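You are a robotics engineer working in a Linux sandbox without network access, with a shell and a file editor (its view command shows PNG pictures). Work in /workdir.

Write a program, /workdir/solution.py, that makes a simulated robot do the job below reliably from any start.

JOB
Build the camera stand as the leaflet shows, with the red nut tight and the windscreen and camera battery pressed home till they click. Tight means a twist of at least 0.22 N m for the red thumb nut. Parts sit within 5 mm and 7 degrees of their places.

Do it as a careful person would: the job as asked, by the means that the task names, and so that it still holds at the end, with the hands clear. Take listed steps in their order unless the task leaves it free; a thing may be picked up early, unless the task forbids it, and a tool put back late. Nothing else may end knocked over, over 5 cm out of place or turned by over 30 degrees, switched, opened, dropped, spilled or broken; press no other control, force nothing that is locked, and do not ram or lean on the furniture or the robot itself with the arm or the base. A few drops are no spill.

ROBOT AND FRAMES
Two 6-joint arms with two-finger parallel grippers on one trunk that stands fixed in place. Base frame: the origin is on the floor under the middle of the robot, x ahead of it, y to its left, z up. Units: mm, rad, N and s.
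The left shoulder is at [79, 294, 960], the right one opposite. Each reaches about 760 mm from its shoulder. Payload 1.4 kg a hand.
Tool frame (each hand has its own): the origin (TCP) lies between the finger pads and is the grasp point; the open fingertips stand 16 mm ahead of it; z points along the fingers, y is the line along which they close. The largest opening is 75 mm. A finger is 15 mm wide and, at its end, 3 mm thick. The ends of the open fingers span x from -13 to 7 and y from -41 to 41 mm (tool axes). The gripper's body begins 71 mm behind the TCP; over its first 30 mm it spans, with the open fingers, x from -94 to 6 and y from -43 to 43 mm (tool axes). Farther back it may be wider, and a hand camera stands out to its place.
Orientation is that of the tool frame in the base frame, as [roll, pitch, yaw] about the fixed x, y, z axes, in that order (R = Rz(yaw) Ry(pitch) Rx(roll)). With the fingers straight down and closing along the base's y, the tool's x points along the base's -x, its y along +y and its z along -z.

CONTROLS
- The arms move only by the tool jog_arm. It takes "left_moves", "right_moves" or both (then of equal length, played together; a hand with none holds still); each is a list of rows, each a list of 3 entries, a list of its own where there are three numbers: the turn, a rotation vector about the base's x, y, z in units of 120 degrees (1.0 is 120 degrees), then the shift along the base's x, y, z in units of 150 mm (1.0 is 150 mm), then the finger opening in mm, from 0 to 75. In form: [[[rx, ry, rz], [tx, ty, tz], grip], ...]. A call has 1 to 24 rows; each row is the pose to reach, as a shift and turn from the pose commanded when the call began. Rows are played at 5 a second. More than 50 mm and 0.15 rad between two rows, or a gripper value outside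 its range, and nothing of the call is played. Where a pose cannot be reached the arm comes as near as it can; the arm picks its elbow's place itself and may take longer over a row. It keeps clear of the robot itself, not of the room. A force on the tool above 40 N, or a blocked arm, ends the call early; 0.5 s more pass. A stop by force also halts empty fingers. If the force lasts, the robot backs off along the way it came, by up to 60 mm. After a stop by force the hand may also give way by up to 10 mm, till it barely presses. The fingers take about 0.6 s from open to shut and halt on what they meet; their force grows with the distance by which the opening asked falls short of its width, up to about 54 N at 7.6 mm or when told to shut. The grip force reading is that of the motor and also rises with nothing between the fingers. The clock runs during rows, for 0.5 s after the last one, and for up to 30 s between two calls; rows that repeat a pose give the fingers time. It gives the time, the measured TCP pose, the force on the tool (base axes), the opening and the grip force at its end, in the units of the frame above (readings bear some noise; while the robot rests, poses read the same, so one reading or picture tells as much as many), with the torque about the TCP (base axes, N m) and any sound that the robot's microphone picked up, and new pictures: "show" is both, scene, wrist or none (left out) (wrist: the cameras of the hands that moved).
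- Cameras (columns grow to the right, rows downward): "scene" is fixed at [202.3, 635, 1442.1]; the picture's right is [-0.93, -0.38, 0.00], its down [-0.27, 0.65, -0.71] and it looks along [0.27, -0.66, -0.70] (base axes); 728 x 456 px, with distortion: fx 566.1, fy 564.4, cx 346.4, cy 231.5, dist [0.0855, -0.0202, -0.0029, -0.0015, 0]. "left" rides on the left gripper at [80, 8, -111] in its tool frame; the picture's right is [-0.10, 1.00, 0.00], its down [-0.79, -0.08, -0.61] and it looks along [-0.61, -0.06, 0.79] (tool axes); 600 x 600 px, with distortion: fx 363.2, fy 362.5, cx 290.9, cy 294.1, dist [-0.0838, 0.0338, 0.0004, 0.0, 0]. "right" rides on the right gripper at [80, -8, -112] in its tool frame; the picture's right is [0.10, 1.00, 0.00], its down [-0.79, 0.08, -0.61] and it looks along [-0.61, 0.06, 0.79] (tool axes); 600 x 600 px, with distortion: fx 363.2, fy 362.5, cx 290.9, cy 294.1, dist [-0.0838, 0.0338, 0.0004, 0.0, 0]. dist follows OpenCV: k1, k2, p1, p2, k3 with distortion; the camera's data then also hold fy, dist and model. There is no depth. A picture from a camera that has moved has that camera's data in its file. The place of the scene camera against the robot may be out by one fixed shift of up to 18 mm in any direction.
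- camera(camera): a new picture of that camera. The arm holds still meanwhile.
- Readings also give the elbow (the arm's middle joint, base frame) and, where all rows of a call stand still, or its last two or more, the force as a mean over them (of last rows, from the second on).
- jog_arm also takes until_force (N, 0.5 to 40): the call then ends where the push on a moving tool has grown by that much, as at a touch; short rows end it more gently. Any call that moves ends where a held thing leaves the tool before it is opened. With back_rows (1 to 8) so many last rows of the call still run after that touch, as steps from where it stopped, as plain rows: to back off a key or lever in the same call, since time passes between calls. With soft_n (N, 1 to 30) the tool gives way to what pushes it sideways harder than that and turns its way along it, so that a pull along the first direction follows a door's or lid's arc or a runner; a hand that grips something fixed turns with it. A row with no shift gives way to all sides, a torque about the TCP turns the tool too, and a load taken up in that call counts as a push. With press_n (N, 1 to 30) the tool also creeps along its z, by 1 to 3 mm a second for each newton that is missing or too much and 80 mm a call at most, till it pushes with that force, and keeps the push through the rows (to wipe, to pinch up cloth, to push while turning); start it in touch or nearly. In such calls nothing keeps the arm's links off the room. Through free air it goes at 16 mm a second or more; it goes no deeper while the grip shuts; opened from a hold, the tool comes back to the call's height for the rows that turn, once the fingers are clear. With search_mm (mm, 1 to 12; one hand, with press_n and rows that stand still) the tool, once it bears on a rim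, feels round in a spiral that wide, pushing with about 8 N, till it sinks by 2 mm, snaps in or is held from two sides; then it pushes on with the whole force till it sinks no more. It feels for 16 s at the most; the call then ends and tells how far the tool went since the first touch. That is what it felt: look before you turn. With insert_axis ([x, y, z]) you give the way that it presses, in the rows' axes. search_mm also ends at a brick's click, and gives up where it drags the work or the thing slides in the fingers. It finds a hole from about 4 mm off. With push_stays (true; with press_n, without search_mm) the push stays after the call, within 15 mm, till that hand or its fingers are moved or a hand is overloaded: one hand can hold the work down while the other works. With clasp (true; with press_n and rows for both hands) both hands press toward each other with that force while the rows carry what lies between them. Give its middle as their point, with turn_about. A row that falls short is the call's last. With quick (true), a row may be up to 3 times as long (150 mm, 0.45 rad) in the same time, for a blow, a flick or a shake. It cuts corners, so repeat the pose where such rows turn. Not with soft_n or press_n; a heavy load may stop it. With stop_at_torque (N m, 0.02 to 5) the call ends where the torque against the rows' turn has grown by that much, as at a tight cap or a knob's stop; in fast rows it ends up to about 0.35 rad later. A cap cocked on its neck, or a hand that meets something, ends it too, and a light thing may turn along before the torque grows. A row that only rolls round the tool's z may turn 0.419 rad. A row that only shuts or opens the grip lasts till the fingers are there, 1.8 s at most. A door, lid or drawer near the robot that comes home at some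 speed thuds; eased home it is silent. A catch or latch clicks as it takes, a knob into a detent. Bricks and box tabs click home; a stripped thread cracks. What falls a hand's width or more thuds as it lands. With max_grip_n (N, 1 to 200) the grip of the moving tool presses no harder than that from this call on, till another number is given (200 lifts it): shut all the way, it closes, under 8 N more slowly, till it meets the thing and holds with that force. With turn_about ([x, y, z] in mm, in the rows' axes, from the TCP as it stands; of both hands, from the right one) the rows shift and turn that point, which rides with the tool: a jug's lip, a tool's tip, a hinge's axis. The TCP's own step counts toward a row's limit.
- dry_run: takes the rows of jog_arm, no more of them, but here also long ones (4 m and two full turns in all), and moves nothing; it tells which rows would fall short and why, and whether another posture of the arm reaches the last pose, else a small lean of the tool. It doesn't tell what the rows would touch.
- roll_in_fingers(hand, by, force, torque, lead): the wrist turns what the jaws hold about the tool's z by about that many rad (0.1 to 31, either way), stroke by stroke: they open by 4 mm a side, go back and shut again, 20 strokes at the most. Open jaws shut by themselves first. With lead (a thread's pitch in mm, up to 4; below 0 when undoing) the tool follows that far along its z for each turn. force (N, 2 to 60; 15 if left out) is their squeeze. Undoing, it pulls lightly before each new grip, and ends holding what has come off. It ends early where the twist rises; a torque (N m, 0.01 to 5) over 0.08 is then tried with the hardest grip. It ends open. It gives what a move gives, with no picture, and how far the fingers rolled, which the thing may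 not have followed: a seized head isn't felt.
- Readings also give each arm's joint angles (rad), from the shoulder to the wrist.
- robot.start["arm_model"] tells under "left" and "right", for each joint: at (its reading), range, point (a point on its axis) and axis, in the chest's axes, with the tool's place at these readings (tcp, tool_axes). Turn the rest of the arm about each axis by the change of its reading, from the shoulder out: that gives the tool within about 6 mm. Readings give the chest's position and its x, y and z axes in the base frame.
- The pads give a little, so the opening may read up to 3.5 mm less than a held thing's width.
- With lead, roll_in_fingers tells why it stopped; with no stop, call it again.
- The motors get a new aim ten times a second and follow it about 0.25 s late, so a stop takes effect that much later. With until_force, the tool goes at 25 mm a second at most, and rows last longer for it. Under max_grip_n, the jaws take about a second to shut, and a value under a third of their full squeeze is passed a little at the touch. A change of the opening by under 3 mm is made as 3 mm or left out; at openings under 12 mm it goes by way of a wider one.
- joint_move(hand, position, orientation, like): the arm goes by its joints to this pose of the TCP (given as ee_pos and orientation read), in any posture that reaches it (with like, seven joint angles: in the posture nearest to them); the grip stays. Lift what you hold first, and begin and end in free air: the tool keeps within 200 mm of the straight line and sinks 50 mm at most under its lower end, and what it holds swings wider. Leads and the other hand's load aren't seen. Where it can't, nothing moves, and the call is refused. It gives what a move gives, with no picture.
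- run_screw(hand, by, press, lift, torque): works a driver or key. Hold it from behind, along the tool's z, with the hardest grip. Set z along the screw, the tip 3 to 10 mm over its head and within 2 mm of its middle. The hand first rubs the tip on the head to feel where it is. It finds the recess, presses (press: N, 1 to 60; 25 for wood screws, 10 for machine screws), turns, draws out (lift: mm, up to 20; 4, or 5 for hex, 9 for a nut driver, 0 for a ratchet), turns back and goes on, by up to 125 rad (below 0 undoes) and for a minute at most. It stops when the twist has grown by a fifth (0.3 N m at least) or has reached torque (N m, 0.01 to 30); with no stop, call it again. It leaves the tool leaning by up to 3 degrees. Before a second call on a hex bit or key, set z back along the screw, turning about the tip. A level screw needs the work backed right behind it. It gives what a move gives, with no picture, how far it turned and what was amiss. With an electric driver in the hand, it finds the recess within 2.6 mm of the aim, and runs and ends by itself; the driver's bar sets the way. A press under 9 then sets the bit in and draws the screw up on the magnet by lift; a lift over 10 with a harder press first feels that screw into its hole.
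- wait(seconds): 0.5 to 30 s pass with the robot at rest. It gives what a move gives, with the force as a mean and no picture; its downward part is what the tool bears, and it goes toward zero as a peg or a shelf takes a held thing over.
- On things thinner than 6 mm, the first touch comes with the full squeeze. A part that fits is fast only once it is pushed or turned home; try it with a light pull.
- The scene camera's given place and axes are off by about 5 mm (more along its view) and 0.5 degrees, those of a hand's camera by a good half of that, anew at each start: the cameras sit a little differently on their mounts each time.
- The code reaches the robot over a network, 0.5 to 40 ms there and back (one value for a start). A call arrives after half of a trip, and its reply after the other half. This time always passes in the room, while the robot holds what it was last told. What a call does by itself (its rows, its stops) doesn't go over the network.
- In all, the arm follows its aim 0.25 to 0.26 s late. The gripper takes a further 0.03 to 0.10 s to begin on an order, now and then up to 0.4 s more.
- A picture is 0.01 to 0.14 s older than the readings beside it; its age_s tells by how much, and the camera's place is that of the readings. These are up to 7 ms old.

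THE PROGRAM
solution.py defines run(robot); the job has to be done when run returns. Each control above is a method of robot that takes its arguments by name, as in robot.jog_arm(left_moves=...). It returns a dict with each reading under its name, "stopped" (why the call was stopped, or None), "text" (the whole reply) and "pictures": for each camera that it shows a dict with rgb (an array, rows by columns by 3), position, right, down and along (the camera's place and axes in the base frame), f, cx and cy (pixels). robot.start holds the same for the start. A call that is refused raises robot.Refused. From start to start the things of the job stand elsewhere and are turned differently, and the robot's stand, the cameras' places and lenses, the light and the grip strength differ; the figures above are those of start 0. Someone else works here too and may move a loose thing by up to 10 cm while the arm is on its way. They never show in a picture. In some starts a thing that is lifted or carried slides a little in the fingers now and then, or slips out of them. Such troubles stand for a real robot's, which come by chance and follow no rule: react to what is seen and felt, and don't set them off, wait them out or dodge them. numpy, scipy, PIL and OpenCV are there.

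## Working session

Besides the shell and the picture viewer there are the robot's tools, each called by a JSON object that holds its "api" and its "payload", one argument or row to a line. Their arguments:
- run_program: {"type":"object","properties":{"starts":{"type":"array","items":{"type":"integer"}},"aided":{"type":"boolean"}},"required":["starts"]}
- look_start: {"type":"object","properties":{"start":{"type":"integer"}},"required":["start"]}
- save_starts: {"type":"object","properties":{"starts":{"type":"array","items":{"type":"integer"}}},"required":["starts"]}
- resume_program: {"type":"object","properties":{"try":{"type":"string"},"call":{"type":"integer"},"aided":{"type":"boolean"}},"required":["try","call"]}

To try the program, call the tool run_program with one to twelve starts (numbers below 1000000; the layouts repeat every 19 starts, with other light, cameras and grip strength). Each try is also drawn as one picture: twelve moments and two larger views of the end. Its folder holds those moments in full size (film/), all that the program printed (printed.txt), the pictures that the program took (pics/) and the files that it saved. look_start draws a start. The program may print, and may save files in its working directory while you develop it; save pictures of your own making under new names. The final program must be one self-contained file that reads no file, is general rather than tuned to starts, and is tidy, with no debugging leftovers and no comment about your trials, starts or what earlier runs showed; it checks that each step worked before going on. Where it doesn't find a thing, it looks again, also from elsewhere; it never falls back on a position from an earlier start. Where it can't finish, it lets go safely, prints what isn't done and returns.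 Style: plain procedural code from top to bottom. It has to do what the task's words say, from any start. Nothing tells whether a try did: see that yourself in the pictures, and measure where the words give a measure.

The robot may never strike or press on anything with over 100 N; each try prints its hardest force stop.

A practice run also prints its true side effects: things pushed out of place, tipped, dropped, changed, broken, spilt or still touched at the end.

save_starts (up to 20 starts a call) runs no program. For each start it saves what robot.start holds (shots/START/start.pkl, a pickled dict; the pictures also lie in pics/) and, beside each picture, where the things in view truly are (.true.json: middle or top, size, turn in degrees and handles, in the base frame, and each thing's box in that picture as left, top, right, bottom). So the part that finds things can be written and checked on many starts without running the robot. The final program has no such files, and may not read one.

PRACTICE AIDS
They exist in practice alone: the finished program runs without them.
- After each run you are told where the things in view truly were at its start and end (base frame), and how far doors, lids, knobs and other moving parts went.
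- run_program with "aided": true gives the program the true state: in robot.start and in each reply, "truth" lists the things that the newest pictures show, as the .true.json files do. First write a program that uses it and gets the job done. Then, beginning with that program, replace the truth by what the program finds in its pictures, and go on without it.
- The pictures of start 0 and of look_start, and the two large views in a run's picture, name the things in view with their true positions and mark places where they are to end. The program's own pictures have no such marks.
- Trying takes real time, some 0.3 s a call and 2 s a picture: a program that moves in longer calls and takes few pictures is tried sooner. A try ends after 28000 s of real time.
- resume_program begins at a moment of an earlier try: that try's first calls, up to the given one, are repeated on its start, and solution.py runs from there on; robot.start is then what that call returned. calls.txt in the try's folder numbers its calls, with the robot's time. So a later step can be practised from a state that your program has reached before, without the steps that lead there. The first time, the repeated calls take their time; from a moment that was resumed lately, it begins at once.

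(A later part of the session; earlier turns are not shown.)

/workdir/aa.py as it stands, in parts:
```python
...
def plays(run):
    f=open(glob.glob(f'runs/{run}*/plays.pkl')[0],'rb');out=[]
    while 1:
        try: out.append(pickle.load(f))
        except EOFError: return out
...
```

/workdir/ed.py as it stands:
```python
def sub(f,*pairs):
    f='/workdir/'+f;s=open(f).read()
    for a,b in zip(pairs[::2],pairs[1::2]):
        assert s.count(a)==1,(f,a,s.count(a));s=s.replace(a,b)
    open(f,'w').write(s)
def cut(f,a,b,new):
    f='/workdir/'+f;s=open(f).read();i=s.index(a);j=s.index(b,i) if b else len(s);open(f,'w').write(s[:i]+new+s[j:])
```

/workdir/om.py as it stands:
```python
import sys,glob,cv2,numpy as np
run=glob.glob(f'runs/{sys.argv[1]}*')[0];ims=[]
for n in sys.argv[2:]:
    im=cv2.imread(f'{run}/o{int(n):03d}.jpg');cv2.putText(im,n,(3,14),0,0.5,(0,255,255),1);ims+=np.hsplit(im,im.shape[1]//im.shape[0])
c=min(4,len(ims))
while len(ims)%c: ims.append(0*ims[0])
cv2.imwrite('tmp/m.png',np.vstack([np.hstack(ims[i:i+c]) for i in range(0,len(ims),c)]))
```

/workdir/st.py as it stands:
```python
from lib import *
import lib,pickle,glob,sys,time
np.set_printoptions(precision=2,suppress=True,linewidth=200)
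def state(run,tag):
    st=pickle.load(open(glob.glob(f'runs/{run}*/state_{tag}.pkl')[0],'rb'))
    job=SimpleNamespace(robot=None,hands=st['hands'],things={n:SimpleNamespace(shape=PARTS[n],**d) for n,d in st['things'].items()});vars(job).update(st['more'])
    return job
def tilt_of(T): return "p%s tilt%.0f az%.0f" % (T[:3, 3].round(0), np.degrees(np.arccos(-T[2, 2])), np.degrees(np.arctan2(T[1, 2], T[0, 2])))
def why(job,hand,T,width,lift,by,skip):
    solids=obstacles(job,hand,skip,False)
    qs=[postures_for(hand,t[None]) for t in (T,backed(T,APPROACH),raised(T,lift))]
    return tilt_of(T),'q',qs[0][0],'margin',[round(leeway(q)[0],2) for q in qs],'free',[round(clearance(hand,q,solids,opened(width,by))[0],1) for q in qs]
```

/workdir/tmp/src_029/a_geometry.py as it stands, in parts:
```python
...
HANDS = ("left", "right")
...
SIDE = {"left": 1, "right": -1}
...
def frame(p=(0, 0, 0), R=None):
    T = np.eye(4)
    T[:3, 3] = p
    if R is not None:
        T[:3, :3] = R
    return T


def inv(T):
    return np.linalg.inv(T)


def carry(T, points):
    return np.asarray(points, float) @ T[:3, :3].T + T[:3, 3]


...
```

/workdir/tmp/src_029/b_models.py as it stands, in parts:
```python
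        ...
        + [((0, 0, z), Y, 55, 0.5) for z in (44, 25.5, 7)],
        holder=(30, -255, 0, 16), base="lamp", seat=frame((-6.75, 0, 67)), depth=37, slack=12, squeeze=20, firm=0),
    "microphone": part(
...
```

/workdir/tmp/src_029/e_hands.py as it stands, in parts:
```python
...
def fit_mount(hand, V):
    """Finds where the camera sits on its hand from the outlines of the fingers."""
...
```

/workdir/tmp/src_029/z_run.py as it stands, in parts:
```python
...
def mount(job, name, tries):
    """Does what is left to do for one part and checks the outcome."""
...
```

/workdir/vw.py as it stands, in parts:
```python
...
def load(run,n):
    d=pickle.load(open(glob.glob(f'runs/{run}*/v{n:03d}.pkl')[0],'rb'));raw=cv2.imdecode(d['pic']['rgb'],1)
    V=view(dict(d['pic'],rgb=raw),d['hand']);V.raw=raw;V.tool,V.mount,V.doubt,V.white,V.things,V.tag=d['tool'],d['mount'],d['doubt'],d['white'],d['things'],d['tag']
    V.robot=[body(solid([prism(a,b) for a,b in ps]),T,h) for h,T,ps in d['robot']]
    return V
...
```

View /workdir/tmp/m.png

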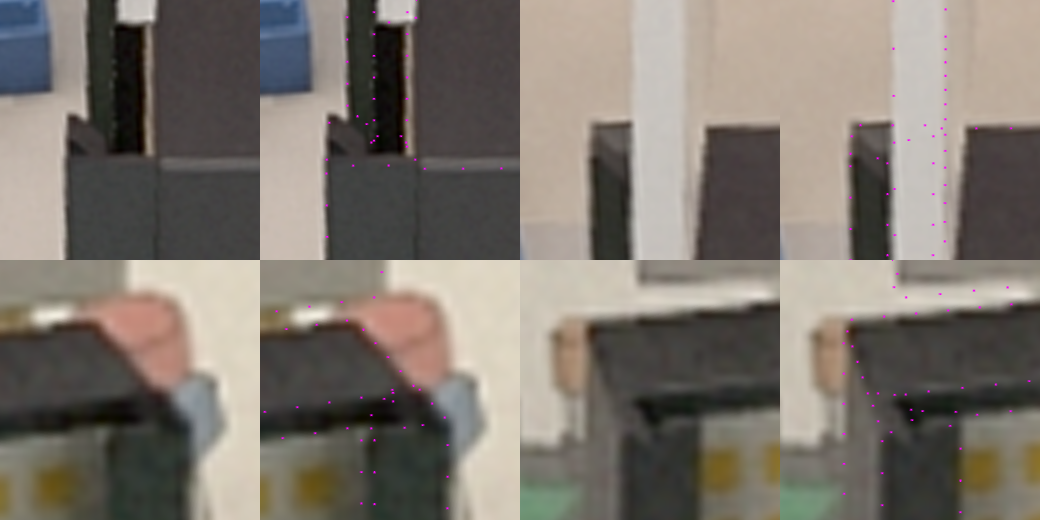

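```bash
cd /workdir && python - <<'E'
from ed import *
sub('src/b_models.py','seat=frame((-6.75, 0, 67))','seat=frame((-8.2, 0, 67))')
E
awk '/STATE battery /{f=1} /put_in battery/{f=0} f&&/take|put_in|TROUBLE|adopt|o1|set_down|>/{print}' runs/029_start26/log.txt | cut -c1-170 | sed 's/mount:[0-9]* //g'| head -30; echo;  awk '/STATE nut /{f=1} /twist/{f=0} f&&/take|put_in|TROUBLE|adopt|o0|set_down|>|aside/{print}' runs/029_start32/log.txt | cut -c1-170| sed 's/mount:[0-9]* //g' | head -24
```

```text
[413 917s] take battery right w25.0 slant[0. 0. 0.]0 p[ -22.4 -253.7   21.8] tilt15 az114 grasp [-16.3   0.   30.3] [ 1.   0.  -0.3]
[416 924s] o121 r kit0.75 (1.9 -6.7 -3.8|-0.7 0.3 -0.0) battery 1.00/92 (0.0 -0.0 1.0|-1.6 -1.2 -0.2)
[420 930s] TROUBLE bring_home:2073 pick_up:1764 take:1712 Trouble('the right hand did not get hold of the battery')
[426 937s]   adopt battery [ -29.1 -241.1    6.9] up [-1.  0.  0.] 0.85 0.80 138 [151]
[428 941s]   adopt battery [ -28.1 -241.2    6.4] up [-1.  0.  0.] 0.94 0.80 191 [266]
[428 941s] take battery right w25.0 slant[0. 0. 0.]0 p[ -34.3 -228.3   22.3] tilt17 az-60 grasp [16.3  0.  30.3] [-1.   0.  -0.3]
[430 949s] o124 r kit0.77 (-5.1 -5.6 -3.2|-0.6 1.1 -0.2) battery 0.90/92 (0.0 -0.4 2.2|3.0 2.1 0.0)
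[433 954s] TROUBLE bring_home:2073 pick_up:1764 take:1712 Trouble('the right hand did not get hold of the battery')
[439 961s]   adopt battery [ -28.1 -241.1    7.9] up [1.  0.1 0.1] 0.74 0.80 129 [131]
[441 965s]   adopt battery [ -28.  -241.3    6.2] up [1. 0. 0.] 0.89 0.80 207 [260]
[441 965s] take battery right w25.0 slant[0. 0. 0.]0 p[ -21.3 -257.2   20.7] tilt32 az112 grasp [-15.    0.   33.3] [ 0.9  0.  -0.5]
[443 978s] o127 r kit0.77 (0.7 -2.5 -2.3|-0.5 0.1 -0.2) battery 1.00/78 (0.3 -0.6 1.6|-5.9 -4.0 -0.6)
[447 984s] TROUBLE bring_home:2073 pick_up:1764 take:1712 Trouble('the right hand did not get hold of the battery')
[453 991s]   adopt battery [ -28.6 -241.1    7.6] up [-1.   0.1  0.1] 0.84 0.66 138 [136]
[455 996s]   adopt battery [ -28.8 -241.     6.5] up [-1.  0.  0.] 0.92 0.74 230 [271]
[456 1008s] take battery left w25.0 slant[0. 0. 0.]0 p[ -34.8 -227.3   18.9] tilt47 az-66 grasp [13.  0. 31.] [-0.7  0.  -0.7]
[459 1015s] o130 l kit0.69 (0.3 0.6 0.7|-0.1 -0.1 0.0) battery 0.98/92 (-0.1 0.2 0.0|-0.1 0.3 -0.0)
[465 1022s] o131 l kit0.73 (-0.4 0.6 -0.9|-0.0 0.1 -0.1) battery 0.94/63 (-0.4 -0.0 0.5|-0.0 1.3 0.1)
[465 1022s] set_down [-80. 140.   0.]
[468 1044s] o132 l kit0.88 (0.2 -1.0 -0.4|0.2 -0.0 -0.3) battery 0.97/62 (-0.9 0.0 1.6|0.2 -0.3 0.2)
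[472 1050s] take battery left w25.0 slant[0. 0. 0.]0 p[-80.  146.3  38. ] tilt30 az-90 grasp [ 6.4  0.  38. ] [-0.5  0.  -0.9]
[475 1060s] o133 l kit0.88 (-0.7 0.7 -0.2|-0.1 0.3 0.3) battery 0.98/92 (-0.0 -0.2 -0.2|0.4 0.1 -0.6)
[481 1067s] o134 l kit0.87 (-0.2 -0.5 0.2|-0.1 0.1 -0.2) battery 0.97/75 (-0.1 0.0 0.2|0.0 0.1 -0.4)

[234 451s] take nut right w33.0 slant[0. 0. 0.]0 p[-174.2  -98.5   21.5] tilt37 az60 grasp [ 0.  9. 24.] [ 0.  -0.7 -0.7]
[236 454s] o081 r kit0.82 (0.2 -0.3 -0.2|-0.0 0.2 -0.2) nut 0.90/110 (1.8 1.9 -1.3|-1.1 -4.8 2.0)
[241 462s] o082 r kit0.79 (0.6 0.3 -0.1|-0.0 0.1 0.0) nut 0.39/96 (0.9 -0.1 1.9|-0.1 -6.5 0.2)
[242 462s] o083 r kit0.80 (0.5 0.2 -0.1|-0.0 0.0 0.0) nut 0.47/111 (1.2 0.1 -0.5|-0.8 -0.8 0.9)
[242 462s] TROUBLE bring_home:2073 pick_up:1766 check_hold:1736 Trouble('the nut does not show in the right hand')
[246 466s] o084 r kit0.84 (0.2 -0.2 -0.5|-0.0 0.1 -0.0) nut 0.51/114 (2.2 -0.2 -3.5|0.2 2.3 0.4)
[247 466s] o085 r kit0.83 (0.4 -0.0 -0.2|0.0 -0.0 -0.0) nut 0.44/102 (2.4 -0.5 -3.9|0.2 2.6 0.6)
[247 466s] TROUBLE check_hold:1736 Trouble('the nut does not show in the right hand')
[247 466s] put_aside nut
[256 493s]   adopt nut [-68.5 140.5   7.9] up [-0. -0.  1.] 0.91 0.96 102 [158, 122, 116]
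[258 498s]   adopt nut [-68.7 143.2  11.3] up [-0. -0.  1.] 0.85 0.91 207 [276, 211]
[259 504s] take nut right w33.0 slant[0. 0. 0.]0 p[-73.8 140.8  20.7] tilt46 az24 grasp [ 0.   5.4 20.4] [ 0.  -0.7 -0.7]
[262 510s] o088 r kit0.76 (-0.4 1.1 0.3|0.2 0.2 0.2) nut 0.88/106 (1.5 0.7 -0.6|0.4 -0.5 0.9)
[267 518s] o089 r kit0.78 (-0.6 -0.1 -0.7|-0.1 0.1 0.0) nut 0.95/100 (0.5 -0.0 -0.7|-0.1 0.1 -0.2)
[267 518s] put_in nut p[ 59.   -0.6 203.2] tilt46 az29
[271 526s] o091 r kit0.52 (1.0 -0.7 0.9|0.0 -0.2 -0.1) l kit0.76 (0.2 0.2 0.1|-0.1 0.1 0.1) post 0.93/282 (0.1 0.0 0.3|0.1 -0.0 0.1) nut 0.84/166 (-0.0 0.1 0.1|0.2 -0.0 0
[276 534s] o093 r kit1.00 (-0.3 0.4 0.4|0.1 0.1 0.0) l kit0.78 (0.1 0.2 -0.3|-0.0 0.0 0.1) post 0.92/306 (0.1 -0.1 0.1|0.0 0.0 -0.0) nut 0.81/165 (-0.1 0.0 0.1|0.2 -0.0 0
[280 538s] o095 r kit0.90 (0.2 -0.1 0.6|0.0 -0.0 0.0) l kit0.78 (0.0 0.1 -0.2|-0.0 0.0 0.0) post 0.94/284 (-0.1 0.2 -0.0|0.1 0.1 -0.0) nut 0.83/161 (-0.2 0.1 0.3|0.1 0.0 
[284 542s] o097 r kit0.62 (-0.1 -0.1 0.2|0.0 0.0 -0.0) l kit0.77 (0.1 0.3 -0.0|-0.0 0.0 0.0) post 0.94/279 (0.1 -0.2 -0.0|0.0 0.1 -0.1) nut 0.88/252 (-0.1 0.2 0.1|-0.1 0.
[287 550s] o098 r kit0.80 (-0.3 -0.7 -0.6|-0.1 0.1 0.0) nut 0.81/125 (-0.1 0.2 0.0|-0.2 -0.6 -3.6) post 0.94/100 (0.0 -0.1 -0.0|0.5 -0.0 0.0)
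```

```bash
cd /workdir && python - <<'E'
from aa import *
for p in plays('029_start26'):
    if p['call'] in (417,418,419,420,431,432,433,444,445,446,447): print(p['call'],p['hand'],p['read'][:3,3],p['aim'][:3,3]-p['read'][:3,3],p['force'],p['width'])
for s in (26,23,24,28,30,31,32,33,34,35,36,37):
    job=state(f'029_start{s}','end')
    print(s,*[(h.mount[:3,3].round(1),np.degrees(h.errors[:6]).round(1)) for h in job.hands.values()])
E
grep -E " r kit" runs/029_start26/log.txt | cut -c1-75 | awk 'NR%4==0' | head -30; python om.py 029_start26 121 124 127 130
```

```text
417 right [ 422.  -161.1  796.2] [2.08 0.87 1.28] [ 4.67 -0.03 -1.5 ] 39.8
418 right [ 424.2 -154.4  781.7] [-0.16  0.34 -1.24] [-0.31 -0.39  1.83] 39.8
419 right [ 422.  -154.7  778.4] [-0.2   0.12 -0.46] [0.7 0.4 1.2] 39.8
420 right [ 421.3 -155.   778. ] [ 0.5   0.42 -0.06] [ 2.06 -0.19  0.09] 0.0
431 right [ 418.5 -134.7  804.8] [-0.54  0.29 -1.29] [-0.98 -0.29 -0.07] 39.8
432 right [ 417.4 -137.5  783.4] [-0.3   1.05 -2.25] [-0.97  0.05  1.98] 39.8
433 right [ 417.4 -137.1  782.9] [-0.3   0.65 -1.75] [-0.1   0.72  1.68] 0.0
444 right [ 426.1 -167.5  794. ] [ 1.28 -0.92  1.06] [ 5.76 -0.47 -2.58] 39.8
445 right [ 425.8 -160.9  781. ] [-0.21 -0.5  -1.5 ] [ 0.18 -0.71  1.48] 39.8
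446 right [ 424.4 -161.1  778.7] [-0.29  0.12 -1.77] [ 1.  -0.6  1.9] 39.8
447 right [ 423.9 -160.8  778.2] [ 0.21 -0.18 -1.27] [ 1.8  -0.62  0.39] 0.0
26 (array([  79.9,    4.6, -111.8]), array([ 0.2,  0.1, -0.8, -2. , -0.7, -0.3])) (array([  77.8,   -9.1, -116.6]), array([-0.1, -0.8,  0.3, -1.6, -0.3, -1.4]))
23 (array([  79.6,    7.9, -113.3]), array([ 0.2,  0.3, -0.1,  1.2,  1.8, -0.5])) (array([  81.2,  -10. , -115.7]), array([ 0.7, -0.2,  0. ,  3.4,  0.1, -1.6]))
24 (array([  78.5,    7.6, -106.5]), array([-0.5,  0.2, -0.6, -4.3, -1.4,  0.3])) (array([  80.4,   -6.7, -114.9]), array([-1. , -0.2, -0.5,  2.1, -1.9, -3.8]))
28 (array([  76.4,    7.4, -110.8]), array([ 0.8, -0.2, -0.1, -3.5, -0.6,  5.5])) (array([  72.4,   -9.8, -104.3]), array([-0.2, -0.3,  0.3,  0.9, -0.8, -0.3]))
30 (array([  79.8,   10. , -112. ]), array([ 0.2,  0.5, -0.6,  2.1,  0.1,  1.6])) (array([  80.9,   -7.6, -111.5]), array([-0.4,  0.3,  0.1, -3.3, -0.4, -2.5]))
31 (array([  79.1,    7.2, -112.1]), array([ 0.1, -0.4, -0.2, -2.4,  2.1, -0.4])) (array([  80.8,   -7.3, -110.8]), array([-0.5, -0.2, -0.3,  1.2, -0.9, -2.2]))
32 (array([  79. ,    9.9, -109.1]), array([-0.9,  0.5, -0.3,  1. , -1.5, -1.7])) (array([  83.2,   -9. , -113.4]), array([ 0.8, -0.2, -0.2,  4. , -0.1,  2. ]))
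33 (array([  78.1,    7.4, -109.5]), array([-0.2,  0.2,  0.2,  3.2,  0.8, -0.1])) (array([  76.6,   -9. , -108.9]), array([ 0.3,  0.2, -0. ,  0.6, -0. ,  1.6]))
34 (array([  80.2,    7.9, -109.6]), array([-0.1,  0.6, -1.1, -1.5, -0.7,  1.7])) (array([  79. ,   -9.1, -110.9]), array([ 0.7, -0.8,  0.1,  1.4, -0.2,  3.3]))
35 (array([  78.1,    8.8, -110. ]), array([-0.1,  0.5, -0.2,  0.2, -1.6,  4.6])) (array([  79.4,   -9.4, -112.7]), array([ 0.2,  0.4,  0. ,  1.1,  0. , -0.8]))
36 (array([  80.6,    4.9, -113. ]), array([ 2.5,  0.4, -0.1,  6.5,  0.3,  5.5])) (array([  79.2,   -9.8, -112.2]), array([ 0.9,  0.5,  0. , -1.6, -0.4,  5.2]))
37 (array([  80.8,    7.4, -109. ]), array([ 0.9,  1.1, -0.6,  1.3,  4. ,  0.8])) (array([  81.8,   -8. , -115.1]), array([-0.3, -0.1,  0.1,  0. , -0.2, -1.5]))
[46 115s] o014 l kit0.79 (0.4 -4.5 -0.8|-0.5 -0.4 -0.4) r kit0.82 (0.1 3.1 
[78 171s] o024 l kit0.91 (0.4 -0.0 0.1|-0.2 -0.1 0.2) r kit0.84 (-0.3 -1.2 
[97 197s] o032 l kit0.90 (-0.1 0.3 -0.4|0.0 0.1 0.0) r kit0.84 (-0.2 -0.0 -
[113 229s] o038 r kit0.76 (0.6 1.0 0.2|-0.1 0.0 -0.0) l kit0.83 (0.2 0.9 -0
[133 276s] o045 r kit0.89 (-0.2 0.8 -1.2|0.1 -0.0 0.1) windscreen 0.91/132 
[150 306s] o053 r kit0.67 (-0.7 0.8 0.3|-0.0 0.0 0.1) l kit0.87 (-0.3 -0.2 
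[190 381s] o065 l kit0.97 (-0.1 -0.5 0.2|-0.0 -0.0 -0.1) r kit0.76 (-0.4 -0
[229 454s] o078 l kit0.85 (-0.4 -0.9 -0.3|-0.1 0.0 -0.1) r kit0.84 (0.5 -0.
[259 506s] o088 l kit0.92 (0.5 0.5 -0.6|0.1 -0.1 0.0) r kit0.67 (8.8 -3.4 6
[281 537s] o096 l kit0.91 (-0.2 -0.8 -0.5|-0.1 0.0 0.0) r kit0.70 (0.3 0.4 
[396 892s] o112 r kit0.39 (-0.5 2.3 1.3|0.2 -0.2 0.2) l kit0.83 (-0.6 -0.7 
[412 909s] o120 r kit0.32 (0.0 1.2 1.9|0.2 -0.2 0.2) l kit0.83 (-0.2 -0.4 -
[486 1079s] o136 l kit0.87 (0.9 -0.0 1.0|-0.2 -0.2 -0.0) r kit0.84 (-1.4 -0
[515 1116s] o144 l kit0.87 (0.1 0.7 -0.2|0.0 0.1 0.2) r kit0.82 (-0.3 0.3 0
```

View /workdir/tmp/m.png

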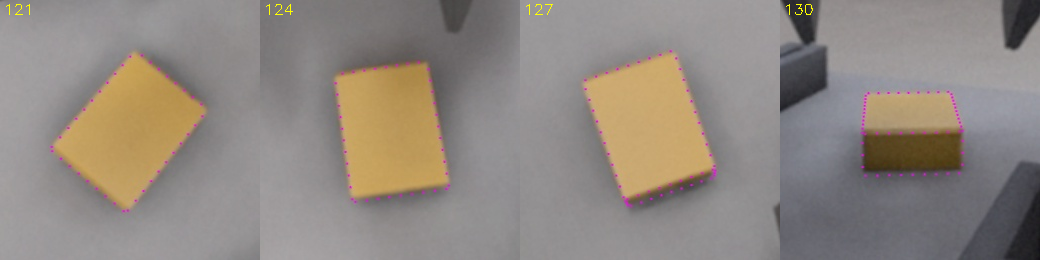

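```bash
cd /workdir && ls runs/029_start26/ | grep -v "^[ov][0-9]" | tr '\n' ' '; ls runs/029_start26/pics | head -5; cat > mf.py <<'E'
from aa import *
from vw import load
import re
for s in sys.argv[1:]:
    run=f'029_start{s}';P=plays(run)
    for name in HANDS:
        rows=[]
        for n in range(1,60):
            V=load(run,n)
            if V.hand!=name: continue
            # the reading that fits this picture
            p=min((p for p in P if p['hand']==name),key=lambda p:np.linalg.norm(carry(p['read'],(80,8*SIDE[name],-111.4))-V.given[:3,3]))
            if p['width']<70: continue
            h=SimpleNamespace(read=p['read'],width=p['width']);used=V.mount;given=inv(p['read'])@V.given
            share,T=fit_mount(h,V);rows.append(np.r_[share,T[:3,3]])
            if len(rows)==7: break
        print(s,name,'given',given[:3,3].round(1),'used',used[:3,3].round(1),' '.join('%.2f(%.1f %.1f %.1f)'%tuple(r) for r in rows))
E
python mf.py 26 28 23 24 36
```

```text
calls.txt film film.png log.txt pics plays.pkl printed.txt solution.py state_arm.pkl state_arm1.pkl state_battery.pkl state_battery1.pkl state_battery2.pkl state_battery3.pkl state_camera.pkl state_diffuser.pkl state_end.pkl state_lamp.pkl state_microphone.pkl state_nut.pkl state_post.pkl state_windscreen.pkl 000_left.json
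000_left.png
000_right.json
000_right.png
000_scene.json
26 left given [  80.8    7.1 -112.4] used [  79.9    4.6 -111.8] 0.77(79.9 4.2 -111.9) 0.78(79.8 4.4 -111.8) 0.80(80.0 4.3 -111.6) 0.76(80.6 4.6 -112.0) 0.29(78.2 11.4 -110.0) 0.80(80.0 4.6 -112.0) 0.80(80.2 4.7 -112.1)
26 right given [  81.3   -6.3 -111.4] used [  77.8   -9.1 -116.6] 0.78(71.8 -5.6 -106.2) 0.76(71.9 -5.3 -106.2) 0.26(78.7 -5.4 -102.7) 0.78(71.9 -5.5 -106.2) 0.79(71.8 -5.3 -106.3) 0.77(71.8 -5.4 -106.3) 0.77(71.8 -5.4 -106.3)
28 left given [  79.2    9.3 -112.2] used [  76.4    7.4 -110.8] 0.80(76.6 7.5 -111.0) 0.79(76.3 7.3 -110.8) 0.83(76.5 7.5 -110.7) 0.79(76.6 7.3 -110.7) 0.80(76.6 7.5 -110.8) 0.79(76.6 7.4 -110.9) 0.80(76.5 7.3 -111.0)
28 right given [  80.3   -9.  -109.5] used [  72.4   -9.8 -104.3] 0.79(72.2 -10.1 -104.3) 0.55(77.0 -8.2 -113.7) 0.80(72.2 -10.1 -104.3) 0.77(72.2 -10.0 -104.3) 0.71(72.3 -9.8 -104.7) 0.74(72.4 -9.9 -104.4) 0.75(72.4 -9.9 -104.5)
23 left given [  81.4    8.1 -112.1] used [  79.6    7.9 -113.3] 0.81(79.6 7.6 -113.2) 0.83(79.7 7.7 -113.3) 0.78(79.6 7.8 -113.3) 0.82(79.5 8.0 -113.1) 0.82(79.5 7.9 -113.2) 0.82(79.4 7.9 -113.1) 0.82(79.6 8.0 -113.5)
23 right given [  81.    -8.4 -112.3] used [  81.2  -10.  -115.7] 0.75(81.2 -10.3 -115.6) 0.78(81.3 -10.3 -115.3) 0.80(81.2 -10.4 -115.5) 0.76(81.2 -10.3 -115.5) 0.77(81.1 -10.2 -115.5) 0.78(81.3 -9.9 -115.7) 0.78(81.3 -9.9 -115.7)
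24 left given [  80.7    8.9 -111.7] used [  78.5    7.6 -106.5] 0.80(78.5 7.7 -106.7) 0.78(78.4 7.7 -106.7) 0.79(78.5 7.8 -106.5) 0.79(78.8 7.5 -106.9) 0.78(78.8 7.6 -106.9) 0.81(78.8 7.6 -106.9) 0.80(78.7 7.7 -106.6)
24 right given [  79.9   -6.6 -111.1] used [  80.4   -6.7 -114.9] 0.79(80.4 -6.8 -115.1) 0.77(80.4 -6.6 -115.0) 0.76(80.4 -6.7 -115.2) 0.79(80.3 -6.6 -115.1) 0.80(80.5 -6.7 -114.8) 0.38(83.2 -7.6 -112.2) 0.80(80.5 -6.8 -114.8)
36 left given [  79.1    6.9 -109.9] used [  80.6    4.9 -113. ] 0.80(80.6 5.0 -113.0) 0.82(80.5 5.0 -113.0) 0.76(80.7 4.9 -113.3) 0.74(80.6 5.2 -113.4) 0.81(80.5 5.1 -113.1) 0.83(80.8 5.3 -113.9) 0.79(80.4 5.1 -113.1)
36 right given [  81.5   -8.8 -112. ] used [  79.2   -9.8 -112.2] 0.78(79.2 -9.6 -112.1) 0.79(79.2 -9.6 -112.2) 0.77(79.1 -9.7 -112.2) 0.77(79.2 -9.8 -112.2) 0.77(79.3 -9.5 -112.2) 0.78(79.2 -9.7 -112.1) 0.79(79.3 -9.7 -112.2)
```

```bash
cd /workdir; ls; wc -l src/*.py
```

```text
aa.py
ba.py
d1.py
data.py
dev.py
e1.py
e2.py
e3.py
ed.py
explib.py
k1.py
k2.py
k3.py
k4.py
k5.py
k6.py
kin.py
lay.py
lg
lib.py
mf.py
mk.py
models0.py
mont.py
om.py
p1.py
p2.py
p3.py
pics
r1.py
r2.py
runs
s1.py
shots
solution.py
src
st.py
start0
sv.py
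t1.py
t2.py
t3.py
t4.py
t5.py
t6.py
t7.py
tmp
vis.py
vw.py
x1.py
x2.py
x3.py
   212 src/a_geometry.py
   196 src/b_models.py
    58 src/c_arm.py
   152 src/d_vision.py
   107 src/e_hands.py
   216 src/f_motion.py
   156 src/g_looking.py
   274 src/h_finding.py
   254 src/i_grasps.py
   202 src/j_handling.py
   252 src/k_fitting.py
   126 src/z_run.py
  2205 total
```

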